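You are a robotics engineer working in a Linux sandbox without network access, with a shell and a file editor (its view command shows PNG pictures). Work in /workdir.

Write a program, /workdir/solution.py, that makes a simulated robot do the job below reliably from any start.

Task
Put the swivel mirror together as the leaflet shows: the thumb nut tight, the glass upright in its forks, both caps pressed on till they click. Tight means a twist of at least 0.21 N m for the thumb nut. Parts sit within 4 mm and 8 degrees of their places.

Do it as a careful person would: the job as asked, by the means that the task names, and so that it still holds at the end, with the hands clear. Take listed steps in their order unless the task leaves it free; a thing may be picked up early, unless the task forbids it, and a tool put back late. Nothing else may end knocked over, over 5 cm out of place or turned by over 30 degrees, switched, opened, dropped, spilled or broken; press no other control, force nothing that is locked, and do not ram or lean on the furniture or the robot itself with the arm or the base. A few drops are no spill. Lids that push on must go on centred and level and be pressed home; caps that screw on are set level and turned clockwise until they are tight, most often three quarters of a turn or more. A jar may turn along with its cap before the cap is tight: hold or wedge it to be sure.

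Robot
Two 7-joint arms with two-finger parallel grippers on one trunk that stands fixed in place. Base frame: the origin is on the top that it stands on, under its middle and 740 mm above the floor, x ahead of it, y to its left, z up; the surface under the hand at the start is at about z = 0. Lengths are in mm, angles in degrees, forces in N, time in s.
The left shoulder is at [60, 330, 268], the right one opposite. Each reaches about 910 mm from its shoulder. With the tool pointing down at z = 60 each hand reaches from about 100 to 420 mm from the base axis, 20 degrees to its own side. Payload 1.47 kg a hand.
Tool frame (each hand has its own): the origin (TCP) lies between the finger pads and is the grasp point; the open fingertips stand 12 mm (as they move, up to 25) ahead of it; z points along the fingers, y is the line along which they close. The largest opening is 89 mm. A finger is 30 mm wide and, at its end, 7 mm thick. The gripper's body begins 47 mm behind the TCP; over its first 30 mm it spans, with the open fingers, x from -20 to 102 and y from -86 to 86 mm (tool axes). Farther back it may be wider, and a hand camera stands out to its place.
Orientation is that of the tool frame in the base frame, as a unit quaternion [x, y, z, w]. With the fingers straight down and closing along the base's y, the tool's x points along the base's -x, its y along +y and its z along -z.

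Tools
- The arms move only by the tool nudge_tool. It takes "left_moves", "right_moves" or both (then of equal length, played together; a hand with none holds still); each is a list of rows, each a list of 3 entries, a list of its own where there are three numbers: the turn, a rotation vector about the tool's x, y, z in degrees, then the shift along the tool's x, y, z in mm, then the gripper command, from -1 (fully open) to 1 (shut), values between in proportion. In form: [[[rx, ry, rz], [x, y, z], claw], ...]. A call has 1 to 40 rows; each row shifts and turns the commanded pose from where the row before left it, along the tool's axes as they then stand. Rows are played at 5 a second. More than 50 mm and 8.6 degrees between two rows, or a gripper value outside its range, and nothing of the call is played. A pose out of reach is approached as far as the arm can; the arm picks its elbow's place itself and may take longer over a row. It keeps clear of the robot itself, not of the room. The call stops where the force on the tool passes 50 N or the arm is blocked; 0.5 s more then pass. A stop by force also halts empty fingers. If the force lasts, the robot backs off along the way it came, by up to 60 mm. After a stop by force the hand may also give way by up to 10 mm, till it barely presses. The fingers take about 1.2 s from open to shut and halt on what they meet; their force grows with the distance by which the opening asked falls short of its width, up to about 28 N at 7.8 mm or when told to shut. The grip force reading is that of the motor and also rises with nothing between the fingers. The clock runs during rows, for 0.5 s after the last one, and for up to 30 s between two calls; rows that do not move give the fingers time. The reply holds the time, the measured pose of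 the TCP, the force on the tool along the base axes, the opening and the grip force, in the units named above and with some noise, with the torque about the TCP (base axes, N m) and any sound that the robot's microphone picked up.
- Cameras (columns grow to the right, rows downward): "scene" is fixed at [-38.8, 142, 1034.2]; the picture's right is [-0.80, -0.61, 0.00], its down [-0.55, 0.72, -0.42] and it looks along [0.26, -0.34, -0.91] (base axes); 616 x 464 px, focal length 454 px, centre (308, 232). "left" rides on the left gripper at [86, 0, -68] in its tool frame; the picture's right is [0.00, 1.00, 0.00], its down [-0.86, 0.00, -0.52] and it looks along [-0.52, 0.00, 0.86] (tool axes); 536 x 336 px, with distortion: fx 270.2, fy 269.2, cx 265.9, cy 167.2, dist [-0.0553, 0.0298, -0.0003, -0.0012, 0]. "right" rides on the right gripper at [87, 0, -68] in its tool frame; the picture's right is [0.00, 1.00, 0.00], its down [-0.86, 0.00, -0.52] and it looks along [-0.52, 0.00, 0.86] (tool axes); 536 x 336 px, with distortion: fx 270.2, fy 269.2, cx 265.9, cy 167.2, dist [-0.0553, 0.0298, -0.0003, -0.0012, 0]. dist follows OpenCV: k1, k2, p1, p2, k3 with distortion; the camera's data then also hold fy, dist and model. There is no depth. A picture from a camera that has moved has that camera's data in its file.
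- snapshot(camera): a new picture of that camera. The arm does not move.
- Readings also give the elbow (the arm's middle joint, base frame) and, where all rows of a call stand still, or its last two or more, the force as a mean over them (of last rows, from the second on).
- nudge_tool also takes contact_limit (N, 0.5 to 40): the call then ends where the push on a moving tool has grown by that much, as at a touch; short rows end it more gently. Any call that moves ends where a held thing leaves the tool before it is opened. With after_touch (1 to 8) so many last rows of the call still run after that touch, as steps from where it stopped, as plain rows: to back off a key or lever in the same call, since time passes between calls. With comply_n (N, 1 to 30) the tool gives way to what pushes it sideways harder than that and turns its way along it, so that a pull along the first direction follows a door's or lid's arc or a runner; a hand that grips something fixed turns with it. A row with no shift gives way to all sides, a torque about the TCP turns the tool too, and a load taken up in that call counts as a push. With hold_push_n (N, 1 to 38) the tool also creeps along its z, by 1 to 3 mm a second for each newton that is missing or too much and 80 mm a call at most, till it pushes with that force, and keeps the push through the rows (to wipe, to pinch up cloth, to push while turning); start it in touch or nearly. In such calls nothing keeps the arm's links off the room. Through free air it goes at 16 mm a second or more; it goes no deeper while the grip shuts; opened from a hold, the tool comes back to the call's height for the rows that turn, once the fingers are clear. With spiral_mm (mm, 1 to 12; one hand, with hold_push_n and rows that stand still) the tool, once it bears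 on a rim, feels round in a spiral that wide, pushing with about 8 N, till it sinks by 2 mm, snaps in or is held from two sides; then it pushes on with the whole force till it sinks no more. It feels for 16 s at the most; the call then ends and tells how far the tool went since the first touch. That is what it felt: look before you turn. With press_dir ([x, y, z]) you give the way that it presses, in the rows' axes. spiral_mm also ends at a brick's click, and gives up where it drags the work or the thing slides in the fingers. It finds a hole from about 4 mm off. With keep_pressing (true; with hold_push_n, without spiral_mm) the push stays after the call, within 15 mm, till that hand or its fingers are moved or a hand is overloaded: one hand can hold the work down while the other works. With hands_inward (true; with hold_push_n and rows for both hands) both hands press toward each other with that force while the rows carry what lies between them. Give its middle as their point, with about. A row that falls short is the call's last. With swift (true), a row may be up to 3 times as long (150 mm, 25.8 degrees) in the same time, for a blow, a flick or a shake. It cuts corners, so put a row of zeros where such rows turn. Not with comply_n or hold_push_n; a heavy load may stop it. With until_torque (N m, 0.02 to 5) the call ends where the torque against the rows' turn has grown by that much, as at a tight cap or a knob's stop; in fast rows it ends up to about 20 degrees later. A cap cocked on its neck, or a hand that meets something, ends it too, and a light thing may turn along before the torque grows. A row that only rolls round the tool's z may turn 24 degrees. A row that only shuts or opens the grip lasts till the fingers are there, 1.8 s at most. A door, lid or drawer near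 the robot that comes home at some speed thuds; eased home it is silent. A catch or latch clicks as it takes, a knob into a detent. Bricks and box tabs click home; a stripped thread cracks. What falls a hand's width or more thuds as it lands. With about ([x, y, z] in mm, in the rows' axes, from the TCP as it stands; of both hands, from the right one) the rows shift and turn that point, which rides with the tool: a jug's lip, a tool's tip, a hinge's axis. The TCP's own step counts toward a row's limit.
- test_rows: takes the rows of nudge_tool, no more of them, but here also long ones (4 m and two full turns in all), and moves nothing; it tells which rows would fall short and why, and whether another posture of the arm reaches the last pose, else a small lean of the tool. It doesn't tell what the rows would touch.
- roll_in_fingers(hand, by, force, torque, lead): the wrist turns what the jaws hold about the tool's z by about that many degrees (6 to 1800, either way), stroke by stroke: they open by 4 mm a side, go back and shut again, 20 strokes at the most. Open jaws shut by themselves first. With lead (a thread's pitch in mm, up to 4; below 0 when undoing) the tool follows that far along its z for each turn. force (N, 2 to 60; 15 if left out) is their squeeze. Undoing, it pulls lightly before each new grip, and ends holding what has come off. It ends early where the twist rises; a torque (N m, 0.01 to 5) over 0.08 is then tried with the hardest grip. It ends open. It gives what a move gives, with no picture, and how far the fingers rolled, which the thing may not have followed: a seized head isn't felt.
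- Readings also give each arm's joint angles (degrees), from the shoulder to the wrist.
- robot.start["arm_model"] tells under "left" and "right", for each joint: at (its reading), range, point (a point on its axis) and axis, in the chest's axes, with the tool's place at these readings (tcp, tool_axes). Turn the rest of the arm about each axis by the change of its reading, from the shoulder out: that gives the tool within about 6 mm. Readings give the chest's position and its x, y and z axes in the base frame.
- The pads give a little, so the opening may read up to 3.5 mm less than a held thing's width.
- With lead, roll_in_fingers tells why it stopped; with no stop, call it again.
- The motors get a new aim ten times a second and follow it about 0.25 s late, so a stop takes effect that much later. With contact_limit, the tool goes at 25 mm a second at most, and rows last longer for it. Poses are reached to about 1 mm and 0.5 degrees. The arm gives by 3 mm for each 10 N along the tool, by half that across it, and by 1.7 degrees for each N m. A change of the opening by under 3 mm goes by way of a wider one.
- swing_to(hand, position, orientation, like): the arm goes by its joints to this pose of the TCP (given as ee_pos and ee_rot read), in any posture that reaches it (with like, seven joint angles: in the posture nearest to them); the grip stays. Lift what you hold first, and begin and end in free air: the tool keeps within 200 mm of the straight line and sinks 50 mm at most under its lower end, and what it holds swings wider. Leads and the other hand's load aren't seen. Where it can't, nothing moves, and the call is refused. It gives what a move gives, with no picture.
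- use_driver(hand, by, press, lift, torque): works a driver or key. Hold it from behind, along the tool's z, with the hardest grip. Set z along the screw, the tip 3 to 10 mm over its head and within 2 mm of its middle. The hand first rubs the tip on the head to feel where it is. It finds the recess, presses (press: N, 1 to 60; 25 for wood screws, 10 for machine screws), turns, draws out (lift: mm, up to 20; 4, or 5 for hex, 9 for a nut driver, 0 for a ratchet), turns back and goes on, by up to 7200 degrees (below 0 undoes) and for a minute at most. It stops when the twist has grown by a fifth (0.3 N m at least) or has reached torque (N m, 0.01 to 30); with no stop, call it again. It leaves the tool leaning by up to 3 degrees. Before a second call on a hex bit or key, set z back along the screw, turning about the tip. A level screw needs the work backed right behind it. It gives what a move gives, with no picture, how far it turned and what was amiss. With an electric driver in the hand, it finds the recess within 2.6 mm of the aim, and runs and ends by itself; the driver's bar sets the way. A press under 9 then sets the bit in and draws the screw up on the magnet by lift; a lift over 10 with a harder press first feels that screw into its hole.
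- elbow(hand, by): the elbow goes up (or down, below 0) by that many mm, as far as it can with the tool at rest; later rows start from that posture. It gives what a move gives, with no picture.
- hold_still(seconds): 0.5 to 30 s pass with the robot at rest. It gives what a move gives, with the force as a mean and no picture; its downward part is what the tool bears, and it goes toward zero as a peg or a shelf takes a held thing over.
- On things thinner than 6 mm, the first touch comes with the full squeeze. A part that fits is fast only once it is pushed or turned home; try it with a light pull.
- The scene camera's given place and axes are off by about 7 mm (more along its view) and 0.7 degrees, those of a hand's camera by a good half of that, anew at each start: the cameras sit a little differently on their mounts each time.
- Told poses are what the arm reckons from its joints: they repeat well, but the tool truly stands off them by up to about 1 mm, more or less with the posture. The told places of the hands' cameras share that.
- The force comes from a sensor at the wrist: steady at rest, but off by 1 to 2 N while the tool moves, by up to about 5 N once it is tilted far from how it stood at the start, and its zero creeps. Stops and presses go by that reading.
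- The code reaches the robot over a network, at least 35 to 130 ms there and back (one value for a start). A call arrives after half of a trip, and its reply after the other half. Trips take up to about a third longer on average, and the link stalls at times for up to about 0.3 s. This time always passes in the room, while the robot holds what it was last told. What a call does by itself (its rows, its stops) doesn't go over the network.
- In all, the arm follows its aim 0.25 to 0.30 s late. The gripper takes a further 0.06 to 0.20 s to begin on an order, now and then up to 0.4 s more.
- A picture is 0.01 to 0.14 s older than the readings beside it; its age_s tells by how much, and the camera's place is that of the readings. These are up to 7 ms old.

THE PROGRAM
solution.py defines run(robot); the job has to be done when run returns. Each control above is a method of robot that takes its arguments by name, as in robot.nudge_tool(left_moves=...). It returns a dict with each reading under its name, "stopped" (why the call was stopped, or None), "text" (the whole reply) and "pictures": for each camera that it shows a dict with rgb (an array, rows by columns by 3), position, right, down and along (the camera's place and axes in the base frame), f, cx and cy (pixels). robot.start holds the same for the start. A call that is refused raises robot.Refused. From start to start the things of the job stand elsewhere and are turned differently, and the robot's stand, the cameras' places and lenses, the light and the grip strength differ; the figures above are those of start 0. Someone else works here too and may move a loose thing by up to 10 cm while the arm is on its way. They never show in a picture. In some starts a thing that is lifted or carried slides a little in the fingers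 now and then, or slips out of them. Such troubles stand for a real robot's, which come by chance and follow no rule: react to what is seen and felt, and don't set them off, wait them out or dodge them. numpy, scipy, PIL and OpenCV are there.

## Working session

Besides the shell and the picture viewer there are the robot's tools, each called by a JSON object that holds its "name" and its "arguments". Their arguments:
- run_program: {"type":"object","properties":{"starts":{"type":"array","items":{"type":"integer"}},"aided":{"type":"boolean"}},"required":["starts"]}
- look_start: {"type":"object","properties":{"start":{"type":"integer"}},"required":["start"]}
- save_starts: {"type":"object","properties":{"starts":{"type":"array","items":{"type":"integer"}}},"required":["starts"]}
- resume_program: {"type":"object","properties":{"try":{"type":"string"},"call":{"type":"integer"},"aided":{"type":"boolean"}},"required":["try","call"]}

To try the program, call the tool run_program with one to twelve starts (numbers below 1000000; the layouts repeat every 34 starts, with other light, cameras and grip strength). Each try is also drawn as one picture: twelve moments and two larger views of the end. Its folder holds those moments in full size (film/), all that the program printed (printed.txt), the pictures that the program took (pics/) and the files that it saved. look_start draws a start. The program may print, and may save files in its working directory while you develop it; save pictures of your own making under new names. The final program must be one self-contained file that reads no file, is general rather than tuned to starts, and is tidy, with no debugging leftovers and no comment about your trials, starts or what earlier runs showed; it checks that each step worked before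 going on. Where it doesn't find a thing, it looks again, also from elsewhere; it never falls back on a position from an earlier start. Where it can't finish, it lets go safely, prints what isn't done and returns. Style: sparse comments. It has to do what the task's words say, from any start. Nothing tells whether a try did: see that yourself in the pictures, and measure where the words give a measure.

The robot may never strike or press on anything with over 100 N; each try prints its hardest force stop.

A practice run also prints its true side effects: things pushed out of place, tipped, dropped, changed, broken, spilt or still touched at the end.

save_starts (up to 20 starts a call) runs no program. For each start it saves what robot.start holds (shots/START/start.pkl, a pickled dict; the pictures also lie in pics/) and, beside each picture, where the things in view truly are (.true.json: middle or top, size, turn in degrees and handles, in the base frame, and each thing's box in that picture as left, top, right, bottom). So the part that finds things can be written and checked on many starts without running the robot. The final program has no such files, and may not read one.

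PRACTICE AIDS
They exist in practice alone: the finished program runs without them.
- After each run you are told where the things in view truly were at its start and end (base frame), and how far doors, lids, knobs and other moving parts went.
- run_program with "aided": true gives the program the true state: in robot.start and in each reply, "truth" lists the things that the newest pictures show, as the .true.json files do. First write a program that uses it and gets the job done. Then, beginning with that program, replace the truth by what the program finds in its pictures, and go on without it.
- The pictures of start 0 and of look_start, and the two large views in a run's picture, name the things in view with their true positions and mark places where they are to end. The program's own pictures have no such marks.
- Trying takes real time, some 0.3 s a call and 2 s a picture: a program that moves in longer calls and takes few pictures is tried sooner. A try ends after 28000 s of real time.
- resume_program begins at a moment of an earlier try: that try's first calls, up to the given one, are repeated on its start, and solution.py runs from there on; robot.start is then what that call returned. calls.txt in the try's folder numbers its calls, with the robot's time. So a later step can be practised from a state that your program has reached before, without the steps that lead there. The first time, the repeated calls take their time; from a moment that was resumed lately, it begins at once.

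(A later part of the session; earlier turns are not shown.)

```bash
cd /workdir; cat src/c_move.py
```

```text
# ---------------------------------------------------------------- moving

CRUISE = 135.0      # long moves pass over all loose parts, wherever they stand


def aim(yaw, tilt=0.0):
    """Tool axes with the camera on the side of yaw and the fingers tipped that way by tilt."""
    return turn(Z * yaw) @ turn(Y * -tilt) @ np.diag([1.0, -1.0, -1.0])


def sweep(stops, step):
    """Postures along the straight ways between the stops."""
    return np.vstack([np.linspace(a, b, int(np.abs(b - a).max() / step) + 2) for a, b in zip(stops, stops[1:])])


class Arm:
    def __init__(self, rig, name):
        start = rig.robot.start
        self.rig, self.name = rig, name
        self.chain = Chain(start["arm_model"][name], frame(start["chest position"], np.array(start["chest axes"]).T))
        self.claw = -1.0
        self.load = None
        self.load_pose = None
        self.load_bias = None       # how the camera misjudges the load's pose
        self.aimed = self.pose
        self.way_out = None         # height and opening that free the hand from its work
        self.shunned = []           # postures that gave trouble

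    def read(self, what):
        return np.array(self.rig.state[f"{self.name}_{what}"], float)

    @property
    def pose(self):
        return frame(self.read("ee_pos"), Rotation.from_quat(self.read("ee_rot")).as_matrix())

    @property
    def posture(self):
        return self.read("joint angles")

    @property
    def opening(self):
        return float(self.read("opening"))

    @property
    def roll(self):
        """The last joint's angle, growing with turns about the tool's z."""
        return self.chain.sense * self.posture[6]

    @property
    def other(self):
        return next(arm for arm in self.rig.arms if arm is not self)

    def tool_balls(self, opening=None, part=None, part_pose=None):
        if opening is None:
            opening, part, part_pose = self.opening, self.load, self.load_pose
        balls = hand_balls(opening)
        if part is None:
            return balls
        held = np.array(part.kind.balls, float)
        return np.vstack([balls, np.c_[carry(part_pose, held[:, :3]), held[:, 3]]])

    def balls(self, postures, tool_balls):
        tools, centres, radii = self.chain.link_balls(postures)
        ends = tool_balls[:, :3] @ tools[:, :3, :3].transpose(0, 2, 1) + tools[:, None, :3, 3]
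        return np.concatenate([centres, ends], 1), np.r_[radii, tool_balls[:, 3]]

    def room(self, postures, tool_balls, solids, mind_other=False):
        """Least gap to the table, the solids and the robot itself, for each posture."""
        centres, radii = self.balls(postures, tool_balls)
        gaps = [(centres[..., 2] - radii).min(1) * 4 + 4,
                clearance(centres[:, 5:], radii[5:], solids),
                clearance(centres[:, 5:], radii[5:], MAST + self.other.chain.column()) - 6,
                clearance(centres[:, 5:], radii[5:], [] if mind_other else [self.other.chain.shoulder_sweep()]),
                clearance(centres[:, 9:], radii[9:], self.chain.column()) - 6,
                ball_gap(centres[:, 12:], radii[12:], centres[:, :6], radii[:6])]
        if mind_other:
            others, other_radii = self.other.balls(self.other.posture, self.other.tool_balls())
            gaps.append(ball_gap(centres, radii, others[:, 1:], other_radii[1:]) - 12)
        return np.minimum.reduce(gaps)

    def strain(self, postures):
        """A cost for postures near a limit, stretched or with the elbow swung out."""
        spare = np.minimum(postures - self.chain.low, self.chain.high - postures)
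        return ((np.maximum(0, 1 - spare / [25, 20, 20, 10, 20, 20, 30]) ** 2).sum(1) * 4
                + np.maximum(0, 1 - (postures[:, 3] - 23) / 35) ** 2 * 6
                + (np.abs(postures[:, 2]) + np.abs(postures[:, 4])) / 150 + np.abs(postures[:, 6]) / 600)

    def rate(self, goals, lift, tool_balls, solids):
        """For each goal: the cost of working at it and up to lift above it, and the posture up there."""
        goals = np.array(goals)
        costs, tops = np.full(len(goals), np.inf), np.zeros((len(goals), 7))
        ends = tool_balls[:, :3] @ goals[:, :3, :3].transpose(0, 2, 1) + goals[:, None, :3, 3]
        open_goals = ((clearance(ends, tool_balls[:, 3], solids + MAST) > 1)
                      & (norm(goals[:, :3, 3] - 247 * goals[:, :3, 2] - self.chain.shoulder) < 730))
        for swivel in (0, 40, -40, 85, -85):
            which = np.flatnonzero(open_goals & (costs > 3))
            if not len(which):
                break
            q = self.chain.elbow_up(goals[which]) + swivel * np.array([-0.8, 0, 1, 0, 0, 0, 0])
            cost = np.zeros(len(which))
            for height in np.linspace(0, lift, 3):
                new, reached = self.chain.solve(raised(goals[which], height), q)
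                reached &= (np.abs(new - q).max(1) < 50) | (height == 0)
                which, q, cost = which[reached], new[reached], cost[reached]
                if not len(which):
                    break
                gap = self.room(q, tool_balls, solids)
                cost = np.maximum(cost, np.where(gap > 1, self.strain(q) + 30 / np.clip(gap, 1, 30), np.inf))
            else:
                cost = cost + sum(3.0 * (np.abs(q - posture).max(1) < 25) for posture in self.shunned)
                better = cost < costs[which]
                costs[which[better]], tops[which[better]] = cost[better], q[better]
        return costs, tops

    def roll_range(self, solids):
        """How far the open hand can roll either way from here."""
        ends = []
        for end in (-165, 165):
            rolls = np.linspace(self.roll, end, 60)
            postures = np.c_[np.tile(self.posture[:6], (60, 1)), self.chain.sense * rolls]
            room = self.room(postures, hand_balls(45), solids, True)
            ends.append(rolls[np.cumprod(room >= min(10, room[0])).sum() - 1])
        return ends

    def play(self, rows, **options):
        moves = [[[float(a) for a in spin_by], [float(a) for a in shift], self.claw] for spin_by, shift in rows]
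        reply = self.rig.call("nudge_tool", **{f"{self.name}_moves": moves}, **options)
        for spin_by, shift in rows:
            self.aimed = self.aimed @ frame(shift, turn(spin_by))
        if reply["stopped"] or options.keys() & {"hold_push_n", "comply_n"} or norm((self.aimed - self.pose)[:3, 3]) > 4:
            self.aimed = self.pose
        return reply

    def line(self, goal, step=25.0, **options):
        """Moves the tool straight to the goal, step mm to a row."""
        pose = self.aimed
        twist, way = turn_of(pose[:3, :3].T @ goal[:3, :3]), goal[:3, 3] - pose[:3, 3]
        count = int(np.clip(math.ceil(max(norm(way) / step, norm(twist) / 7)), 1, 40))
        rows = [(twist / count, way / count @ pose[:3, :3] @ turn(twist * i / count)) for i in range(count)]
        return self.play(rows, **options)

    def rise(self, by, step=25.0, **options):
        return self.line(raised(self.aimed, by), step, **options)

    def above(self, place):
        """How far the load is above the place."""
        return (self.pose @ self.load_pose - place)[2, 3]

    def ease(self, place, heights=(14, 8, 4, 0)):
        """Brings the load down to the place in stages, making up for what the joints fall short."""
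        offset = np.zeros(3)
        for height in heights:
            stage = raised(place, height)
            if self.line(frame(offset) @ stage @ inv(self.load_pose), 8, contact_limit=6)["stopped"]:
                raise Trouble(f"the {self.load.name} touched something above its place")
            offset += (stage - self.pose @ self.load_pose)[:3, 3]

    def push(self, force, rows, **options):
        self.stay(rows, hold_push_n=force, press_dir=(-self.pose[2, :3]).tolist(), **options)

    def resists(self, way):
        """Whether what the hand holds stays put under a light pull that way."""
        start = self.pose
        held = bool(self.line(frame(way * 5) @ self.aimed, 0.6, contact_limit=3)["stopped"])
        self.line(start, 2)
        return held

    def stay(self, rows=1, **options):
        return self.play([(np.zeros(3), np.zeros(3))] * rows, **options)

    def open_to(self, opening):
        self.claw = float(np.clip(1 - 2 * opening / FULL_OPENING, -1, 1))
        return self.stay()

    def back_out(self):
        """Goes straight up from the work; an empty hand lets go first."""
        if self.way_out:
            height, opening = self.way_out
            if self.load is None:
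                self.open_to(opening)
            self.rise(max(height - self.pose[2, 3], 1), 10)
            self.way_out = None

    @cached_property
    def stations(self):
        """Easy postures all round the shoulder, with the tool pointing down."""
        goals = np.array([frame(self.chain.shoulder * (1, 1, 0) + turn(Z * way) @ (out, 0, height), aim(way))
                          for way in self.chain.sense * np.arange(-120, 76, 15)
                          for out in (260, 350, 450) for height in (240, 350, 470)])
        postures, reached = self.chain.solve(goals, self.chain.elbow_up(goals))
        return postures[reached]

    def route(self, goal, solids, mind_other=True):
        """Postures from the present one to the goal, with clear ways between them; None if there are none."""
        ends, tool_balls = np.array([self.posture, goal]), self.tool_balls()
        tools = self.chain.forward(ends)[0]
        end_room = self.room(ends, tool_balls, solids, mind_other)
        if end_room[1] < 0:
            return None

        def lowest(poses):
            return (poses[:, 2, :3] @ tool_balls[:, :3].T - tool_balls[:, 3]).min(1) + poses[:, 2, 3]

        def clear(postures):
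            poses = self.chain.forward(postures)[0]
            away = poses[:, None, :3, 3] - tools[:, :3, 3]
            floor = np.minimum(CRUISE, (lowest(tools) - 40 + norm(away[..., :2])).min(1))
            wanted = np.minimum(18, (np.minimum(end_room - 1, end_room * 0.7) + norm(away) * 0.07).min(1))
            return (lowest(poses) > floor) & (self.room(postures, tool_balls, solids, mind_other) > wanted)

        lifted = np.array([raised(tool, by) for by in (50, 100, 160, 250) for tool in tools])
        lifts, reached = self.chain.solve(lifted, np.tile(ends, (4, 1)))
        stops = np.vstack([lifts[reached], self.stations + np.eye(7)[6] * ends[:, 6].mean()])
        stops = np.vstack([ends, stops[clear(stops)]])
        lengths = 12 + norm((stops[:, None] - stops) * (1, 1, 0.8, 0.8, 0.4, 0.4, 0.1))
        checked = set()
        for _ in range(600):
            before = dijkstra(lengths, indices=0, return_predecessors=True)[1]
            path = [1]
            while path[0] > 0:
                path.insert(0, before[path[0]])
            if path[0] < 0:
                return None
            for a, b in zip(path, path[1:]):
                if (a, b) not in checked and not clear(sweep(stops[[a, b]], 1.5)).all():
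                    lengths[a, b] = lengths[b, a] = np.inf
                    # Ways like the blocked one are likely blocked too.
                    lengths[a] += norm(stops - stops[b]) < 40
                    lengths[:, b] += norm(stops - stops[a]) < 40
                    break
                checked.add((a, b))
            else:
                return stops[path]
        return None

    def swing(self, goal):
        """Goes straight in the joints, in pieces that bulge little from a straight line."""
        start = self.posture
        if np.abs(goal - start).max() < 0.3:
            return
        first, middle, last = self.chain.forward(np.linspace(start, goal, 3))[0]
        bulge = middle[:3, 3] - (first[:3, 3] + last[:3, 3]) / 2
        if norm(bulge) > 90 or bulge[2] < -25:
            self.swing((start + goal) / 2)
            self.swing(goal)
            return
        reply = self.rig.call("swing_to", hand=self.name, position=last[:3, 3].tolist(), like=goal.tolist(),
                              orientation=Rotation.from_matrix(last[:3, :3]).as_quat().tolist())
        self.aimed = last
        if reply["stopped"] or norm(self.pose[:3, 3] - last[:3, 3]) > 12:
            self.aimed = self.pose
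            raise Trouble(f"the {self.name} arm was held up on its way: {reply['stopped']}")

    def make_way(self, route, solids):
        """Moves aside if the other arm needs the room for its route."""
        centres, radii = self.other.balls(sweep(route, 6), self.other.tool_balls())
        rests = self.stations[self.chain.forward(self.stations)[0][:, 2, 3] > 300]
        rests = np.vstack([self.posture, rests[self.room(rests, self.tool_balls(), solids) > 25]])
        own, own_radii = self.balls(rests, self.tool_balls())
        gaps = np.min([ball_gap(own[:, 1:], own_radii[1:], at, radii) for at in centres], 0)
        merits = (np.minimum(gaps, 50) * 3 + np.minimum(gaps, 110) + 30 * (np.arange(len(rests)) == 0)
                  - np.abs(rests - self.posture)[:, :4].max(1) / 5 - np.abs(rests[:, 0] + 15) / 4)
        for index in np.argsort(-merits)[:5]:
            aside = self.route(rests[index], solids) if index else []
            note('  make way', self.name, index, rests[index].round(), gaps[index], aside is not None, gaps.max()) if index or gaps[0] < 50 else 0  #D
            if aside is not None:
                self.follow(aside)
                return

    def follow(self, route):
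        for posture in route[1:]:
            self.swing(posture)
            if np.abs(self.posture - posture).max() > 30:
                raise NoWay(f"the {self.name} arm took another posture")

    def claim_route(self, goal, onward, solids):
        route = self.route(goal, solids, False)
        self.other.make_way(np.vstack([goal if route is None else route, onward]), solids)
        return self.route(goal, solids)

    def travel(self, goal, solids, sink=0.0):
        """Goes to the posture, with room to sink that far from it."""
        below = self.chain.solve(raised(self.chain.forward(goal)[0], -sink), goal)[0]
        self.shunned.append(goal)
        route = self.claim_route(goal, below, solids)
        if route is None:
            # The arms may be in each other's way.
            self.make_way(self.other.stations[np.abs(self.other.stations[:, 0] - 30) < 5], solids)
            route = self.claim_route(goal, below, solids)
        if route is None:
            raise NoWay(f"the {self.name} arm has no clear way")
        self.follow(route)
        self.shunned.pop()


class Rig:
    """The robot's controls, with the newest readings."""

    def __init__(self, robot):
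        self.robot, self.state = robot, robot.start
        self.arms = [Arm(self, name) for name in HANDS]
        self.clicks = 0

    def call(self, control, **arguments):
        try:
            self.state = getattr(self.robot, control)(**arguments)
        except self.robot.Refused as refusal:
            raise NoWay(f"{control} was refused: {refusal}") from None
        self.clicks += bool(re.search(r"heard:.*(snap|click)", self.state["text"]))
        for arm in self.arms:
            part = arm.load
            if part is not None and arm.opening < part.kind.width / 2:
                arm.load, part.lost = None, True
                part.pose = frame((arm.pose @ arm.load_pose)[:3, 3] * (1, 1, 0))
                raise Trouble(f"the {part.name} slipped out of the {arm.name} hand")
        return self.state

    def settle(self, seconds=0.5):
        return self.call("hold_still", seconds=seconds)

    @property
    def body(self):
        return MAST + [solid for arm in self.arms for solid in arm.chain.column()]
```

```bash
cd /workdir; cat src/d_parts.py src/e_view.py src/f_table.py
```

```text
# ---------------------------------------------------------------- the things on the table

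TABLE, PALE, PINK, WOOD, GOLD, DARK = range(6)
ROD_TOP, POST_SPAN, POST_LENGTH, THREAD_PITCH = 124.0, 74.0, 115.0, 1.25


@dataclass(eq=False)
class Kind:
    """Shapes are given standing upright on z = 0, long side along x."""
    name: str
    colour: int
    solids: list
    marks: tuple = ()           # holes and flat faces whose outlines show
    is_round: bool = True
    width: float = 0.0          # between the fingers
    low: float = 0.0            # height of the fingertips on it
    yaws: tuple = tuple(range(0, 360, 15))
    tilts: tuple = (0, 15, 30, 42, 55, -15, -32)
    balls: tuple = ()           # its bulk when carried
    lying: np.ndarray = None    # its pose after falling over

    @property
    def height(self):
        return max(solid.corners[:, 2].max() for solid in self.solids)


def hoop(radius, count):
    return [(radius * math.cos(a), radius * math.sin(a)) for a in np.arange(count) * 2 * math.pi / count]


def prong(side, z0, z1):
    arc = [(8 * math.sin(a), side * 8 * math.cos(a), z) for a in np.linspace(-1.12, 1.12, 13) for z in (z0, z1)]
    return Solid(frame((0, side * 5.5, (z0 + z1) / 2)), (5.5, 2, (z1 - z0) / 2), False, np.array(arc))


def on_side(radius, length):
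    return frame((-length / 2, 0, radius), turn(Y * 90))


FOOT = Kind("foot", PALE, [lathe((61.3, 7.6), (12, 18)), drum(4, 18, ROD_TOP)])
DISH = Kind("dish", PINK, [lathe((49.8, 0), (54.1, 15))], (lathe((4.3, 18)),), width=24, low=6.5, tilts=(42, 55),
            balls=[(x, y, 12, 11) for x, y in [(0, 0), *hoop(22, 6), *hoop(44, 16)]])
SLEEVE = Kind("sleeve", PALE, [drum(11, 0, 60)], (lathe((4.3, 60)),), width=22, low=30,
              balls=[(0, 0, z, 12) for z in (12, 30, 50)], lying=on_side(11, 60))
BAR = Kind("cross bar", PINK, [box(175.6, 22, 0, 16)],
           (lathe((4.4, 16)), *(box(6.5, 12.5, 16, 16, x) for x in (-POST_SPAN, POST_SPAN))),
           is_round=False, width=22, low=3, yaws=(0, 180), balls=[(x, 0, 11, 11) for x in range(-80, 81, 16)])
NUT = Kind("thumb nut", GOLD, [drum(14.7, 4, 15)], (lathe((4.1, 15)), lathe((14.7, 15))), width=28.5, low=5,
           balls=[(0, 0, 15, 15)], lying=on_side(14, 19))
POST = Kind("post", PALE, [drum(8, 15, 94), box(6, 12, 0, 15), *(prong(s, 94, POST_LENGTH) for s in (-1, 1))],
            tuple(prong(s, POST_LENGTH, POST_LENGTH) for s in (-1, 1)), is_round=False, width=16, low=66,
            balls=[(0, 0, z, 9) for z in range(9, 110, 11)], lying=on_side(8, POST_LENGTH))
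GLASS = Kind("glass", PINK,
             [lathe((57.4, -7), (60, -4.2), (60, 4.2), (57.4, 7)).at(frame(Z * 60, turn(X * 90))),
              *(drum(3, 65, 83).at(frame(Z * 60, turn(Y * side))) for side in (-90, 90))],
             is_round=False, width=14, low=92, yaws=(0, 180),
             balls=[(x, 0, 60 + z, 9) for x, z in hoop(52, 24) + hoop(26, 8)]
             + [(x, 0, 60, 5) for x in (-79, -68, 68, 79)])
CAP = Kind("cap", GOLD, [lathe((11, 0), (11, 14), (10.3, 16.7), (8.4, 19.2), (5.5, 20.9), (1.9, 21.9))],
           width=23, low=3, balls=[(0, 0, 12, 12)], lying=on_side(11.5, 22))
POST_HOLDER = Kind("post holder", WOOD, [box(120, 50, 0, 18)], is_round=False)
GLASS_HOLDER = Kind("glass holder", WOOD, [box(108, 44, 0, 30)], is_round=False)
LEAFLET = Kind("leaflet", PALE, [box(420, 6, 0, 325).at(frame((0, -94, 0), turn(X * -35.5)))], is_round=False)


class Thing:
    """Its pose is None while unknown; it goes along with the thing that it is on."""

    def __init__(self, kind, on=None, local=None):
        self.kind, self.name, self.on, self.local = kind, kind.name, on, local
        self.lost = on is None

    @property
    def pose(self):
        if self.on is None or self.local is None:
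            return self.local
        return None if self.on.pose is None else self.on.pose @ self.local

    @pose.setter
    def pose(self, pose):
        self.local = pose if self.on is None else inv(self.on.pose) @ pose

    @property
    def root(self):
        return self if self.on is None else self.on.root

    def rests_on(self, base):
        return self.on is not None and (self.on is base or self.on.rests_on(base))

    @property
    def solids(self):
        pose = self.pose
        return [] if pose is None else [solid.at(pose) for solid in self.kind.solids]

    @property
    def shapes(self):
        return self.solids + [mark.at(self.pose) for mark in self.kind.marks]


# ---------------------------------------------------------------- pictures

def log_colour(rgb):
    red, green, blue = np.log(cv2.GaussianBlur(rgb.astype(np.float32), (0, 0), 0.6) + 12).transpose(2, 0, 1)
    return np.dstack([red - green, blue - green, green])


def told_pose(picture):
    axes = np.array([picture[key] for key in ("right", "down", "along")], float).T
    return frame(picture["position"], Rotation.from_matrix(axes).as_matrix())


def finger_solids(opening):
    tip, pad = tip_reach(opening), opening / 2
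    return [solid for side in (-1, 1) for solid in (box(33, 12, tip - 40, tip + 2, y=side * (pad + 4.3)),
                                                    box(33, 20, tip - 60, tip - 20, y=side * (pad + 9)),
                                                    box(33, 50, -90, tip - 42, y=side * (pad + 24)))]


class Camera:
    def __init__(self, picture, tool):
        self.focal = np.array([picture["f"], picture.get("fy", picture["f"])], float)
        self.centre = np.array([picture["cx"], picture["cy"]], float)
        self.dist = np.array(picture.get("dist", np.zeros(5)), float)
        self.size = np.array(picture["rgb"].shape[1::-1])
        self.told = self.mount = inv(tool) @ told_pose(picture)
        self.table = None

    def learn_table(self, pictures):
        """The table top is the bluest large surface; colours are judged against it."""
        colours = np.vstack([log_colour(rgb)[::4, ::4].reshape(-1, 3) for rgb in pictures])
        colours = colours[colours[:, 2] > np.median(colours[:, 2]) - 0.35]
        blueness = colours[:, 1] - colours[:, 0]
        self.table = np.median(colours[blueness > np.percentile(blueness, 60)], 0)


class View:
    """What a hand's camera shows, or would show, from one pose of the tool."""

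    def __init__(self, camera, tool, opening, rgb=None, load=()):
        self.camera, self.tool, self.opening, self.rgb = camera, tool, opening, rgb
        self.in_hand = [solid.at(tool) for solid in (*finger_solids(opening), *load)]

    @property
    def pose(self):
        return self.tool @ self.camera.mount

    @cached_property
    def classes(self):
        red, blue, light = (log_colour(self.rgb) - self.camera.table).transpose(2, 0, 1)
        depth, hue = np.hypot(red, blue), np.degrees(np.arctan2(-blue, red))
        return np.select([(depth > 0.22) & (np.abs(hue) < 28), (depth > 0.27) & (hue > 57) & (hue < 100),
                          (depth > 0.3) & (hue > 28) & (hue < 100), (light < -0.6) & (depth > 0.06), depth < 0.085],
                         [PINK, GOLD, WOOD, DARK, TABLE], PALE).astype(np.uint8)

    @cached_property
    def tones(self):
        mix = np.array([[0.2, 0.3, 0.1], [1, -1, 0], [0, -1, 1]], np.float32)
        return cv2.GaussianBlur(self.rgb.astype(np.float32), (0, 0), 0.6) @ mix.T

    def local(self, points):
        pose = self.pose
        return (points - pose[:3, 3]) @ pose[:3, :3]

    def project(self, points):
        local = self.local(points)
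        x, y = np.moveaxis(local[..., :2] / np.maximum(local[..., 2:], 5), -1, 0)
        k1, k2, p1, p2, k3 = self.camera.dist
        r = np.minimum(x * x + y * y, 2.0)
        scale = 1 + r * (k1 + r * (k2 + r * k3)) + 2 * (p1 * y + p2 * x)
        return np.stack([x * scale + p2 * r, y * scale + p1 * r], -1) * self.camera.focal + self.camera.centre

    def at_height(self, pixels, height):
        flat = (np.array(pixels, float).reshape(-1, 1, 2) - self.camera.centre) / self.camera.focal
        flat = cv2.undistortPoints(flat, np.eye(3), self.camera.dist)[:, 0]
        rays, eye = np.c_[flat, np.ones(len(flat))] @ self.pose[:3, :3].T, self.pose[:3, 3]
        return eye + rays * ((height - eye[2]) / np.minimum(rays[:, 2:], -0.05))

    def sees(self, points, solids=()):
        """Which points are in the picture and not behind the fingers or the solids."""
        pixels = self.project(points)
        seen = (pixels > 3).all(1) & (pixels < self.camera.size - 4).all(1) & (self.local(points)[:, 2] > 20)
        for solid in (*self.in_hand, *solids):
            if seen.any():
                seen[seen] = ~solid.hides(points[seen], self.pose[:3, 3])
        return seen

    def classes_at(self, points):
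        seen, found = self.sees(points), np.full(len(points), -1)
        columns, rows = np.rint(self.project(points[seen])).astype(int).T
        found[seen] = self.classes[rows, columns]
        return found

    def blobs(self, colour):
        mask = cv2.morphologyEx((self.classes == colour).astype(np.uint8), cv2.MORPH_OPEN, np.ones((3, 3)))
        count, labels, stats, _ = cv2.connectedComponentsWithStats(mask)
        for label, (left, top, width, height, _) in enumerate(stats[1:], 1):
            yield np.argwhere(labels[top:top + height, left:left + width] == label)[:, ::-1] + (left, top)

    def overlap(self, solid, colour):
        """How well the colour fills the solid's outline, how much table is round it, and the weight of this."""
        hull = cv2.convexHull(self.project(solid.corners).astype(np.float32))[:, 0]
        area = cv2.contourArea(hull)
        rim = int(np.clip(math.sqrt(area) * 0.35, 4, 25))
        (left, top), (right, bottom) = np.clip([hull.min(0) - rim, hull.max(0) + rim + 2], 0, self.camera.size).astype(int)
        if area < 4 or right <= left or bottom <= top:
            return 0.0, 0.0, 0.0
        classes = self.classes[top:bottom, left:right]
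        fine = np.zeros((3 * (bottom - top), 3 * (right - left)), np.uint8)
        cv2.fillConvexPoly(fine, np.rint((hull - (left, top)) * 3 + 1).astype(np.int32), 1)
        inside = np.ascontiguousarray(fine[1::3, 1::3])
        within = np.bincount(classes[inside > 0], minlength=6)
        around = np.bincount(classes[cv2.dilate(inside, np.ones((2 * rim + 1,) * 2, np.uint8)) > inside], minlength=6)
        known = 0.7 * (within[colour] + within[TABLE]) + 0.3 * (within.sum() - within[DARK])
        return (within[colour] / max(known + around[colour], 1), around[TABLE] / max(around.sum() - around[DARK], 1),
                known / math.sqrt(area))

    def outline(self, shape, solids):
        """Visible points on the shape's outline, with their outward directions in the picture."""
        local = self.local(shape.corners)
        if local[:, 2].min() < 5:
            return np.zeros((0, 3)), np.zeros((0, 2))
        flat = local[:, :2] / local[:, 2:] * self.camera.focal
        order = cv2.convexHull(flat.astype(np.float32), returnPoints=False)[:, 0]
        order = np.r_[order, order[0]]
        run = np.r_[0, np.cumsum(norm(np.diff(flat[order], axis=0)))]
        stops = np.arange(1, run[-1] - 0.1, 3.0)
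        points, nexts = (np.stack([np.interp(at, run, axis) for axis in shape.corners[order].T], 1)
                         for at in (stops, stops + 0.1))
        seen = self.sees(points, [solid for solid in solids if not np.allclose(solid.pose, shape.pose)])
        along = unit(self.project(nexts[seen]) - self.project(points[seen]))
        return points[seen], along[:, ::-1] * (1, -1)

    def finger_outline(self):
        """The same for the wide open fingers."""
        tip, pad = 10.8, 44.45
        lines = [((15, pad + 2.5, tip), (15, pad + 5.5, tip), Z),
                 ((10, pad - 0.55, tip - 1), (-10, pad - 0.55, tip - 1), -Y),
                 ((-15, pad + 0.2, tip - 6), (-15, pad + 0.2, tip - 30), -Y),
                 ((15, pad + 7.6, tip - 2), (15, pad + 7.6, tip - 14), Y)]
        points, normals = [], []
        for (first, last, out), side in product(lines, ((1, 1, 1), (1, -1, 1))):
            line = np.linspace(first, last, 8)
            pixels, beside = (self.project(carry(self.tool, p * side)) for p in (line, line + out))
            normal = unit(pixels[-1] - pixels[0])[::-1] * (1, -1)
            points.append(carry(self.tool, line * side))
            normals += [normal * np.sign(normal @ (beside[0] - pixels[0]))] * 8
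        return np.vstack(points), np.array(normals)

    def finger_shift(self, brightest):
        """Roughly how far the camera sits from where it is thought to, going by the dark fingers."""
        points, normals = self.finger_outline()
        across = np.arange(-13, 13.1, 0.65)
        shifts = np.array(list(product(across, across, np.arange(-21, 21.1, 1.5))))
        pixels = self.project(points - (shifts @ self.pose[:3, :3].T)[:, None])
        outside, inside = (np.clip(np.rint(pixels + normals * by), 0, self.camera.size - 1).astype(int).T for by in (2, -2))
        light = np.log(brightest.max(2) + 12.0)
        contrast = np.clip(light[outside[1], outside[0]] - light[inside[1], inside[0]], 0, 0.7)
        return shifts[contrast.sum(0).argmax()]

    def edges(self, points, normals, reach):
        """How far along its normal the best edge near each point lies, and whether there is one."""
        steps = np.arange(-reach - 1, reach + 1.01, 0.5)
        samples = (self.project(points)[:, None] + steps[:, None] * normals[:, None]).astype(np.float32)
        profile = cv2.remap(self.tones, samples[..., 0], samples[..., 1], cv2.INTER_CUBIC,
                            borderMode=cv2.BORDER_REPLICATE)
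        slope = norm(profile[:, 2:] - profile[:, :-2])
        before, here, after = slope[:, :-2], slope[:, 1:-1], slope[:, 2:]
        merit = np.where((here >= before) & (here > after), here / (1 + (steps[2:-2] / reach) ** 2), 0)
        best = np.arange(len(points)), merit.argmax(1)
        between = (after[best] - before[best]) / np.maximum(2 * here[best] - before[best] - after[best], 1e-6) / 4
        return steps[2:-2][best[1]] + np.clip(between, -0.25, 0.25), merit[best] > 2.5

    def leverage(self, points, normals, pivot):
        """Pixels that the points move along their normals for each mm and degree about the pivot."""
        pixels = self.project(points)
        shifts = np.stack([((self.project(points + 0.1 * axis) - pixels) * normals).sum(1) * 10
                           for axis in pivot[:3, :3].T], 1)
        return np.hstack([shifts, np.radians(np.cross(carry(inv(pivot), points), shifts))])


def twist(values):
    return frame(values[:3], turn(values[3:]))


def robust_step(rows, offsets, weights, values, spreads, scale):
    """Least squares step that discounts outliers and keeps the values within about their spreads."""
    step = np.zeros(len(values))
    for _ in range(6):
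        weighted = rows.T * weights / (1 + ((offsets - rows @ step) / scale) ** 2)
        step = np.linalg.solve(weighted @ rows + np.diag(spreads ** -2), weighted @ offsets - values / spreads ** 2)
    return step


# ---------------------------------------------------------------- finding and measuring

def score(kind, pose, views):
    """How well the pictures agree that such a thing stands there on the bare table, 0 to 1."""
    body = kind.solids[0].at(pose)
    fill, bare, weight = np.array([view.overlap(body, kind.colour) for view in views]).T
    total = weight.sum() + 2
    return fill @ weight / total * min(1.0, bare @ weight / total / 0.35)


def rim_share(pose, views):
    """How much of the upper rim of a glass at that pose looks pink."""
    rim = carry(pose, [(x, 0, 60 + z) for x, z in hoop(58, 48) if z > 0])
    classes = np.concatenate([view.classes_at(rim) for view in views])
    return (classes == PINK).sum() / ((classes >= 0).sum() + 1)


def climb(kind, pose, views):
    """The best scoring pose nearby."""
    best, size = score(kind, pose, views), max(kind.solids[0].half)
    moves = [(X, 0), (-X, 0), (Y, 0), (-Y, 0)]
    if not kind.is_round or lean(pose[:3, 2]) > 45:
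        moves += [(0 * X, 80 / size), (0 * X, -80 / size)]
    step = size / 4
    while step > 0.6 + size / 120:
        middle = frame(kind.solids[0].at(pose).pose[:3, 3])
        trials = [middle @ frame(way * step, turn(Z * yaw * step)) @ inv(middle) @ pose for way, yaw in moves]
        scores = [score(kind, trial, views) for trial in trials]
        if max(scores) > best:
            best, pose = max(scores), trials[np.argmax(scores)]
        else:
            step /= 2
    return best, pose


def guesses(kind, rest, views):
    """Poses that would explain patches of the kind's colour."""
    body = kind.solids[0].at(rest)
    for view in views:
        for blob in view.blobs(kind.colour):
            spots = view.at_height(blob[::len(blob) // 300 + 1], body.pose[2, 3])
            along = np.linalg.eigh(np.cov(spots[:, :2].T))[1][:, 1]
            pose = frame(spots.mean(0), turn(Z * heading(along))) @ frame(-body.pose[:3, 3]) @ rest
            pixels = view.project(kind.solids[0].at(pose).corners).astype(np.float32)
            if 0.2 * len(blob) < cv2.contourArea(cv2.convexHull(pixels)) * 0.4 < 1.8 * len(blob):
                yield pose


def leaflet_guesses(views):
    """The leaflet is where there are small pink patches on paper."""
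    spots = []
    for view in views:
        paper = cv2.blur((view.classes == PALE).astype(np.float32), (41, 41))
        middles = [blob.mean(0).astype(int) for blob in view.blobs(PINK)]
        spots += [view.at_height(at, 130)[0] for at in middles if paper[at[1], at[0]] > 0.7]
    for (x, y), yaw in product([(0, 0), *hoop(70, 4)] if spots else [], range(0, 360, 30)):
        yield frame(np.median(spots, 0) + (x, y, -130), turn(Z * yaw))


def matches(kind, poses, views, count=3):
    """The best few distinct places among the guessed poses, as (score, pose)."""
    chosen = []
    for first, pose in sorted(((score(kind, pose, views), pose) for pose in poses), key=lambda m: -m[0]):
        if first > 0.2 and len(chosen) < count and all(norm(pose[:3, 3] - p[:3, 3]) > 20 for _, p in chosen):
            chosen.append(climb(kind, pose, views))
    return chosen


FLAT = (5, 5, 0.7, 0, 0, 5)


def align(groups, views, solids, spread=FLAT, pivot=None, reach=6.0, calibrate=False):
    """Moves the first thing of each group till the group's outlines lie on the pictures' edges.

    The spread tells how far it may be off, in mm and degrees about the pivot.
    Returns the share of the outlines that then has an edge.
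    """
    cameras = list(dict.fromkeys(view.camera for view in views)) if calibrate else []
    poses, mounts = [group[0].pose for group in groups], [camera.mount for camera in cameras]
    pivots = [frame(pose[:3, 3]) if pivot is None else pivot for pose in poses]
    spreads = np.r_[[*spread] * len(groups) + [4, 4, 4, 0.6, 0.6, 0.6] * len(cameras), 0.3] + 1e-4
    for index, (group, pose) in enumerate(zip(groups, poses)):
        if all(thing.kind.is_round for thing in group) and lean(pose[:3, 2]) < 45:
            spreads[6 * index + 5] = 1e-4
    values = np.zeros(len(spreads))
    for span in (reach, reach * 0.7, max(reach * 0.4, 2), 1.5, 1.5):
        rows, offsets, weights = [], [], []
        for view in views:
            outlines = [(index, view.outline(shape, solids + [s for thing in group for s in thing.solids]))
                        for index, group in enumerate(groups) for member in group for shape in member.shapes]
            for index, (points, normals) in outlines + [(None, view.finger_outline()) for _ in cameras[:1]]:
                if not len(points):
                    continue
                block = np.zeros((len(points), len(groups) + len(cameras), 6))
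                if index is not None:
                    block[:, index] = view.leverage(points, normals, pivots[index] @ frame(values[6 * index:][:3]))
                if calibrate:
                    block[:, len(groups) + cameras.index(view.camera)] = -view.leverage(points, normals, view.pose)
                # The last unknown is by how much blur makes outlines look wider.
                rows.append(np.c_[block.reshape(len(points), -1), np.full(len(points), index is not None)])
                offset, found = view.edges(points, normals, span)
                offsets.append(offset)
                weights.append(found)
        if sum(map(len, rows)) < 12:
            return 0.0
        rows, offsets, weights = np.vstack(rows), np.concatenate(offsets), np.concatenate(weights)
        step = robust_step(rows, offsets, weights, values, spreads, span / 3)
        values += step
        changes = [twist(v) for v in values[:-1].reshape(-1, 6)]
        for group, pose, about, change in zip(groups, poses, pivots, changes):
            group[0].pose = about @ change @ inv(about) @ pose
        for camera, mount, change in zip(cameras, mounts, changes[len(groups):]):
            camera.mount = mount @ change
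    return float(np.mean(weights & (np.abs(offsets - rows @ step) < 1)))


class Table:
    """What stands where."""

    def __init__(self):
        self.foot, self.dish, self.sleeve, self.bar, self.nut, self.leaflet = map(
            Thing, (FOOT, DISH, SLEEVE, BAR, NUT, LEAFLET))
        self.holders = [Thing(POST_HOLDER), Thing(GLASS_HOLDER)]
        self.posts = [Thing(POST, self.holders[0], frame((x, 0, 3))) for x in (-32, 32)]
        self.glass = Thing(GLASS, self.holders[1], frame(Z * 4))
        self.caps = [Thing(CAP), Thing(CAP)]
        self.parts = [self.dish, self.sleeve, self.bar, self.nut, *self.posts, self.glass, *self.caps]
        self.things = [self.foot, *self.holders, self.leaflet, *self.parts]
        self.wall = []
        self.spots = np.zeros((0, 3))

    def solids(self, *skipped):
        return self.wall + [solid for thing in self.things if thing not in skipped for solid in thing.solids]

    def pile(self, base):
        return [base] + [thing for thing in self.things if thing.rests_on(base)]

    def find(self, things, views):
        """Gives those of the things a new pose that the pictures show; the others are lost."""
        def showing(thing):
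            covered = thing is self.foot and self.dish.on is thing
            return (DISH, self.dish.local[2, 3]) if covered else (thing.kind, 0)

        found = []
        for kind, height in dict.fromkeys(map(showing, things)):
            poses = leaflet_guesses(views) if kind is LEAFLET else guesses(kind, frame(Z * height), views)
            for value, pose in matches(kind, poses, views, 4 if kind is CAP else 3):
                if value > 0.45:
                    bonus = rim_share(raised(pose, 4), views) if kind is GLASS_HOLDER else 0.08 * (kind is NUT)
                    found.append((value + bonus, pose, kind, height))
        for thing in things:
            thing.lost = True
        for value, pose, kind, height in sorted(found, key=lambda match: -match[0]):
            thing = next((t for t in things if t.lost and showing(t) == (kind, height)), None)
            others = self.solids(*(t for t in self.things if t.root.lost))
            if thing and clearance(kind.solids[0].at(pose).pose[None, :3, 3], 0, others) > 3:
                thing.pose, thing.lost = raised(pose, -height), False
                note('found', thing.name, value, pose[:3, 3], heading(pose[:3, 0]))  #D

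    def find_turn(self, thing, pivot, axis, points, views):
        """Turns a pink thing about the pivot's axis till the most of its points look pink."""
        poses = [pivot @ spin(axis * angle) @ inv(pivot) @ thing.pose for angle in range(-90, 90)]
        classes = np.hstack([view.classes_at(np.vstack([carry(pose, points) for pose in poses])).reshape(180, -1)
                             for view in views])
        votes = 2 * (classes == PINK).sum(1) - (classes >= 0).sum(1)
        thing.pose = poses[np.argmax(sum(np.roll(votes, by) for by in range(-3, 4)))]

    def find_top(self, views, shoulders):
        """Notes where the table top is bare, and the wall along its edge behind the leaflet."""
        grid = np.stack(np.meshgrid(np.arange(-300, 1000, 10.0), np.arange(-1000, 1000, 10.0), [0.0]), -1)[:, :, 0]
        classes = np.array([view.classes_at(grid.reshape(-1, 3)) for view in views])
        votes, voters = (m.sum(0).reshape(grid.shape[:2]) for m in (classes == TABLE, classes >= 0))
        self.spots = grid[cv2.erode(np.uint8(votes * 2 > voters), np.ones((15, 15)), borderValue=0) > 0]
        top = grid[cv2.morphologyEx(np.uint8(votes > 0), cv2.MORPH_OPEN, np.ones((9, 9))) > 0]
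        if self.leaflet.pose is not None and len(top):
            yaw = heading(self.leaflet.pose[:3, 0])
            axes = turn(Z * (yaw + wrap(cv2.minAreaRect(top[:, :2].astype(np.float32))[2] - yaw, 90)))
            back = (self.leaflet.solids[0].corners @ axes[:, 1]).max()
            edge = max(np.clip((top @ axes[:, 1]).max(), back, back + 90), (shoulders @ axes[:, 1]).max() + 130)
            self.wall = [box(4000, 600, 0, 1500, y=edge + 305).at(frame(axes=axes))]
```

```bash
cd /workdir; cat src/g_plan.py src/h_eyes.py
```

```text
# ---------------------------------------------------------------- planning

PICK_LIFT, HOVER = 60.0, 30.0
PICK_SPARE, PLACE_SPARE = 20.0, 12.0


@dataclass(eq=False)
class Seat:
    """Where a part belongs on its base (None: on the table), and how far it slides in to get there."""
    base: Thing
    local: np.ndarray
    depth: float

    @property
    def pose(self):
        pose = self.local if self.base is None else self.base.pose @ self.local
        return frame(pose[:3, 3], turn(Z * heading(pose[:3, 0])))

    def lift(self, kind):
        return max(self.depth + HOVER, kind.height - kind.low + 20)


@dataclass(eq=False)
class Reach:
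    """One way for an arm to hold a part: the tool in the part's frame, and the posture above it."""
    arm: Arm
    cost: float
    grip: np.ndarray
    posture: np.ndarray


@dataclass(eq=False)
class Plan:
    cost: float = np.inf
    pick: Reach = None
    seat: Seat = None


def cheapest(options):
    return min(options, key=lambda option: option.cost, default=None)


@contextmanager
def supposing(parts):
    """Lets the parts be put elsewhere in thought."""
    before = [(part, part.on, part.local) for part in parts]
    try:
        yield
    finally:
        for part, on, local in before:
            part.on, part.local = on, local


def grip_pose(kind, yaw, tilt):
    axes, slant = aim(yaw, tilt), math.radians(abs(tilt))
    aside = 0 if kind is GLASS else -9 * np.clip(tilt / 30, -1, 1)
    point = Z * (kind.low + 6 * math.cos(slant) + (15 - abs(aside)) * math.sin(slant))
    if kind is GLASS:
        point = Z * 60 - axes[:, 2] * (kind.low - 54)
    return frame(point - axes @ (aside, 0, tip_reach(kind.width) - 6), axes)


def reaches(arm, pose, grips, lift, opening, solids):
    costs, postures = arm.rate(pose @ np.array(grips), lift, hand_balls(opening), solids)
    return [Reach(arm, *option) for option in zip(costs, grips, postures)]


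class Planner:
    def __init__(self, rig, table):
        self.rig, self.table = rig, table
        self.bar_yaw = 0.0

    def seats(self, part):
        table = self.table
        if part.kind is POST:
            seats = [Seat(table.bar, frame((x, 0, 1)), 15) for x in (-POST_SPAN, POST_SPAN)]
        elif part.kind is CAP:
            seats = [Seat(post, frame(Z * (POST_LENGTH - 9)), 9) for post in table.posts]
        elif part.kind is GLASS:
            seats = [Seat(table.bar, frame(Z * 38), 21)]
        else:
            height = {DISH: 18, SLEEVE: 36, BAR: 96, NUT: 120}[part.kind]
            yaw = self.bar_yaw - heading(table.foot.pose[:3, 0])
            seats = [Seat(table.foot, frame(Z * height, turn(Z * yaw)), ROD_TOP - height)]
        return [seat for seat in seats if not any(
            other.kind is part.kind and other.on is seat.base and norm((other.local - seat.local)[:3, 3]) < 20
            for other in table.parts if other is not part)]

    def spots(self, part, near):
        """Bare places on the table for a part that stands by itself, the nearest first."""
        if part.kind in (POST, GLASS):
            return []
        spots, chosen = self.table.spots, []
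        gaps = clearance(spots[:, None] + np.outer((0, 100), Z), 0, self.table.solids(part) + self.rig.body)
        gaps -= max(part.kind.solids[0].half[:2])
        for index in np.argsort(norm(spots - near) - 4 * np.minimum(gaps, 100)):
            if len(chosen) < 12 and gaps[index] > 35 and all(norm(spots[index] - spot) > 90 for spot in chosen):
                chosen.append(spots[index])
        return [Seat(None, frame(spot), 0) for spot in chosen]

    def picks(self, arm, part, grips):
        return reaches(arm, part.pose, grips, PICK_LIFT, part.kind.width + PICK_SPARE, self.table.solids(part))

    def places(self, arm, part, seat, grips):
        solids = self.table.solids(part, *([seat.base] if part.kind is CAP else []))
        return reaches(arm, seat.pose, grips, seat.lift(part.kind), part.kind.width + PLACE_SPARE, solids)

    def delivery(self, arm, seat):
        """The best reach to the seat with the part as it now sits in the hand."""
        yaws = range(0, 360, 15 if arm.load.kind.is_round else 180)
        return cheapest(self.places(arm, arm.load, seat, [spin(Z * yaw) @ inv(arm.load_pose) for yaw in yaws]))

    def direct(self, part, seats):
        """The best way to one of the seats with a single grip."""
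        kind, best = part.kind, Plan()
        keys = np.array(kind.yaws) % 180 * (not kind.is_round)
        tilts = {NUT: (0,), CAP: (0, 15, -15)}.get(kind, kind.tilts) if seats[0].base else kind.tilts
        for tilt, arm in product(tilts, self.rig.arms):
            extra = (abs(tilt) - tilts[0]) / (12 if tilt > 0 else 7)
            if best.cost < extra + 2.5:
                continue
            grips = [grip_pose(kind, yaw, tilt) for yaw in kind.yaws]
            picks = self.picks(arm, part, grips)
            for seat in seats if cheapest(picks).cost + extra + 1 < best.cost else ():
                costs = np.array([place.cost for place in self.places(arm, part, seat, grips)])
                best = cheapest([best] + [Plan(pick.cost + costs[keys == key].min() + extra, pick, seat)
                                          for pick, key in zip(picks, keys)])
        return best

    def plan(self, part):
        """The next move of the part: to its seat, or to a spot from where a better grip gets it there."""
        seats = self.seats(part)
        best = self.direct(part, seats)
        for spot in self.spots(part, (part.pose + seats[0].pose)[:3, 3] / 2) if best.cost > 16 else ():
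            first = self.direct(part, [spot])
            if first.cost + 8 < best.cost:
                with supposing([part]):
                    part.on, part.local = None, spot.local
                    first.cost += self.direct(part, seats).cost + 6
                best = cheapest([best, first])
            if best.cost < 16:
                break
        return best

    def choose_bar_yaw(self):
        """Turns the bar the way that leaves the most room for the parts that follow it."""
        parts = self.table.parts[2:]
        yaws, totals = range(0, 180, 20), []
        for self.bar_yaw in yaws:
            totals.append(0.0)
            with supposing(parts):
                for part in parts:
                    seats = self.seats(part)
                    plan = Plan() if part.pose is None else self.direct(part, seats)
                    totals[-1] += min(plan.cost, 80 if part.kind in (POST, GLASS) else 25)
                    seat = plan.seat or seats[0]
                    part.on, part.local = seat.base, seat.local
        note('bar yaws', np.array(totals))  #D
        # Tightening the nut may take the bar along a little.
        self.bar_yaw = yaws[np.argmin(totals + 0.5 * np.roll(totals, 1))]


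# ---------------------------------------------------------------- looking

SLIDE = (1.5, 0, 4, 0, 1.5, 0)      # how a part may slide between the pads


class Eyes:
    """Keeps track of the things with the hands' cameras."""

    def __init__(self, rig, table):
        self.rig, self.table = rig, table
        self.cameras = {arm: Camera(rig.robot.start["pictures"][arm.name], arm.pose) for arm in rig.arms}

    def view(self, arm, tool, rgb=None):
        load = [solid.at(arm.load_pose) for solid in arm.load.kind.solids] if arm.load else ()
        return View(self.cameras[arm], tool, arm.opening, rgb, load)

    def look(self, arm):
        self.rig.settle()
        picture = self.rig.robot.snapshot(camera=arm.name)["pictures"][arm.name]
        # The camera's axes are told more finely than the tool's.
        axes = (told_pose(picture) @ inv(self.cameras[arm].told))[:3, :3]
        keep(self, arm, axes)  #D
        return self.view(arm, frame(arm.pose[:3, 3], axes), picture["rgb"])

    def survey(self):
        """Looks all round with both hands, finds the things and learns how the cameras sit."""
        table, views = self.table, []
        for arm in self.rig.arms:
            arm.rise(max(345 - arm.pose[2, 3], 1), 40)
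        for arm in sorted(self.rig.arms, key=lambda a: -abs(a.pose[1, 3])):
            side = np.sign(arm.chain.shoulder[1])
            goals = np.array([frame((340, side * 230, 370), aim(side * yaw)) for yaw in (-155, -65, 25, 115)])
            for posture in arm.chain.solve(goals, arm.chain.elbow_up(goals))[0]:
                with suppress(NoWay):
                    arm.travel(posture, [box(3000, 3000, 0, 275)])
                views.append(self.look(arm))
        self.calibrate(views)
        table.find_top(views, np.array([arm.chain.shoulder for arm in self.rig.arms]))
        note("wall", *[(heading(w.pose[:3, 1]), w.pose[:3, 3] @ w.pose[:3, 1] - 300) for w in table.wall], len(table.spots))  #D

    def calibrate(self, views):
        table = self.table
        for camera in self.cameras.values():
            own = [view for view in views if view.camera is camera]
            camera.learn_table([view.rgb for view in own])
            camera.mount = camera.mount @ frame(own[0].finger_shift(np.max([view.rgb for view in own], 0)))
        large = [table.dish, table.bar, *table.holders]
        for things, reach in (large, 10), ([t for t in table.things if t.on is None], 4):
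            table.find(things, views)
            marks = [thing for thing in things if not thing.lost and thing.kind is not LEAFLET]
            quality = align([[thing] for thing in marks], views, table.solids(*marks) + self.rig.body,
                            (10, 10, 0, 0, 0, 5), reach=reach, calibrate=True)
            note('calibrated', quality, *[np.r_[d[:3, 3], turn_of(d[:3, :3])] for d in (inv(c.told) @ c.mount for c in self.cameras.values())])  #D

    def peer(self, arms, goals, points, weights, earlier=()):
        """Takes a picture from that one of the tool poses which shows the most of the points."""
        solids, options = self.table.solids(), []
        for arm in arms:
            for goal, cost, posture in zip(goals, *arm.rate(goals, 0, arm.tool_balls(), solids)):
                if np.isfinite(cost):
                    view = self.view(arm, goal)
                    cost -= 15 * view.sees(points, solids + self.rig.body) @ weights / weights.sum()
                    cost += sum(max(0, 5 - norm((view.pose - old.pose)[:3, 3]) / 40) for old in earlier)
                    options.append((cost + np.abs(posture - arm.posture).max() / 80, arm, posture))
        for _, arm, posture in sorted(options, key=lambda option: option[0])[:5]:
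            with suppress(NoWay):
                arm.travel(posture, solids)
                return [self.look(arm)]
        return []

    def seek(self, thing):
        """Searches outward from where the thing was, till two pictures agree on it."""
        table, views = self.table, []
        points = np.array(list(product(range(-100, 801, 30), range(-810, 811, 30), [20.0])))
        points = points[clearance(points[:, None], 0, table.solids(*table.pile(thing)) + self.rig.body) > 0]
        target = np.array([300.0, 0, 0]) if thing.pose is None else thing.pose[:3, 3]
        weights = 1 / (1 + (norm(points - target) / 150) ** 3)
        eye = self.cameras[self.rig.arms[0]].mount
        for _ in range(16):
            goals = [frame(target, aim(yaw, tilt)) @ frame(-carry(eye, (0, -0.15 * far, far)))
                     for yaw, tilt, far in product(range(0, 360, 30), (0, 25, 50), (320, 430))]
            views += self.peer(self.rig.arms, goals, points, weights, views)
            for view in views[-1:]:
                weights[view.classes_at(points) == TABLE] *= 0.15
            weights[norm(points - target) < 120] *= 0.5
            table.find([thing], views)
            if thing.lost:
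                target = points[weights.argmax()]
                continue
            target = thing.pose[:3, 3]
            if sum(view.sees(target[None])[0] for view in views) >= 2:
                if table.bar.on is thing:
                    self.find_bar(views)
                self.fit(thing, views)
                return
        thing.lost = True

    def fit(self, thing, views, spread=FLAT, **options):
        table = self.table
        # In its forks the glass swivels, so it tells little about the rest.
        pile = [member for member in table.pile(thing)
                if member is thing or member is not table.glass or member.on is not table.bar]
        if thing.on is None:
            thing.pose = raised(thing.pose, -thing.pose[2, 3])
        before = thing.pose  #D
        quality = align([pile], views, table.solids(*pile) + self.rig.body, spread, **options)
        note('  fit', thing.name, 'q', quality, 'at', thing.pose[:3, 3], heading(thing.pose[:3, 0]), 'moved', (thing.pose - before)[:3, 3], turn_of(thing.pose[:3, :3] @ before[:3, :3].T), 'bare', self.bare_share(thing.root, views))  #D
        return quality

    def bare_share(self, thing, views):
        """How much of the thing's place in the pictures shows the table instead."""
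        body = thing.solids[0]
        middle = body.pose[:3, 3]
        points = np.vstack([middle + (body.corners - middle) * share for share in (0.3, 0.5, 0.7)])
        others = self.table.solids(*self.table.pile(thing)) + self.rig.body
        classes = np.concatenate([view.classes_at(points[view.sees(points, others)]) for view in views])
        return (classes == TABLE).sum() / max(len(classes), len(points) / 2)

    def measure(self, thing, views):
        """Refines where the thing's pile stands, and notes which things have left their places."""
        root, before = thing.root, thing.root.pose
        for other in self.table.things:
            if other.on is None and other.pose is not None and other.kind is not LEAFLET:
                if norm((other.pose - before)[:3, 3]) < 250 and self.bare_share(other, views) > 0.8:
                    other.lost = True
        if self.fit(root, views, reach=10) < 0.4 or self.bare_share(root, views) > 0.4:
            root.pose, root.lost = before, True
        for other in self.table.things:
            if other.lost and other.pose is not None:
                raise Trouble(f"the {other.name} is not where it was")

    def find_bar(self, views):
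        bar = self.table.bar
        points = [(side * x, y, 16) for side in (-1, 1) for x in range(22, 86, 7) for y in (-8.5, 8.5)]
        self.table.find_turn(bar, bar.pose, Z, points, views)

    def measure_seat(self, arm, seat):
        """Looks at how the part sits in the hand and at its seat, past the part if need be; gives the seat's pose."""
        views, base = [self.look(arm)], seat.base
        self.follow_slide(arm, views[0])
        if base is None:
            return seat.pose
        points = np.vstack([solid.corners for thing in self.table.pile(base) for solid in thing.solids])
        note('  seat seen', views[0].sees(points).mean())  #D
        if views[0].sees(points).mean() < 0.15:
            posture = arm.posture
            goals = [frame((x, y, z)) @ arm.pose for x, y in hoop(70, 8) + hoop(125, 12) for z in (10, 60)]
            views += self.peer([arm], goals, points + Z, np.ones(len(points)))
            self.measure(base, views)
            arm.travel(posture, self.table.solids(), seat.lift(arm.load.kind))
        else:
            self.measure(base, views)
        with supposing([base]):
            if base.kind is BAR:
                self.fit(base, views, (1, 1, 0, 0, 0, 2), reach=3)
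            elif base.kind is POST:
                self.fit(base, views, (2, 2, 0, 1, 1, 2), pivot=raised(base.pose, POST_LENGTH))
            return seat.pose

    def gauge(self, arm, view, pose, spread, reach):
        """Where the picture shows the held part, in the tool frame."""
        view = View(view.camera, view.tool, view.opening, view.rgb)
        held = Thing(arm.load.kind, local=view.tool @ pose)
        quality = align([[held]], [view], [], spread, view.tool @ frame(Z * (tip_reach(view.opening) - 8)), reach)
        change = inv(view.tool) @ held.pose  #D
        note('  gauge', held.name, spread, 'q', quality, 'shift', (change - pose)[[0, 2], 3], turn_of(change[:3, :3] @ pose[:3, :3].T)[1])  #D
        return inv(view.tool) @ held.pose

    def note_grip(self, arm):
        """Measures the gripped part while it still stands, so that its height is known."""
        view = self.look(arm)
        arm.load_pose = self.gauge(arm, view, arm.load_pose, (1, 0, 0, 0, 0, 0), 5)
        arm.load_bias = inv(arm.load_pose) @ self.gauge(arm, view, arm.load_pose, SLIDE, 4)

    def follow_slide(self, arm, view):
        pose = self.gauge(arm, view, arm.load_pose @ arm.load_bias, SLIDE, 12) @ inv(arm.load_bias)
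        if norm((pose - arm.load_pose)[:3, 3]) > 1:
            arm.load_pose = pose
        arm.load_pose = self.gauge(arm, view, arm.load_pose, (1, 0, 0, 0, 0, 0), 4)

    def confirm(self, arm, part):
        """Whether the part shows in its place."""
        views, local = [self.look(arm)], part.local
        self.fit(part.root, views)
        quality = self.fit(part, views, (1, 1, 1, 1, 1, 1), reach=4)
        off, part.local = norm((part.local - local)[:3, 3]), local
        return quality > 0.4 and off < 4

    def glass_tilt(self, arm):
        """Measures by how much the glass leans in its forks."""
        glass, views = self.table.glass, [self.look(arm)]
        pins = glass.pose @ frame(Z * 60)
        self.table.find_turn(glass, pins, X, [(x, y, 60 + z) for x, z in hoop(59, 48) for y in (-4, 4)], views)
        self.fit(glass, views, (0, 0, 0, 5, 0, 0), pivot=pins)
        self.measure(glass, views)
        self.fit(glass, views, (0.5, 0.5, 0, 5, 0, 0), pivot=glass.pose @ frame(Z * 60))
        return abs(90 - lean(glass.pose[:3, 1]))
```

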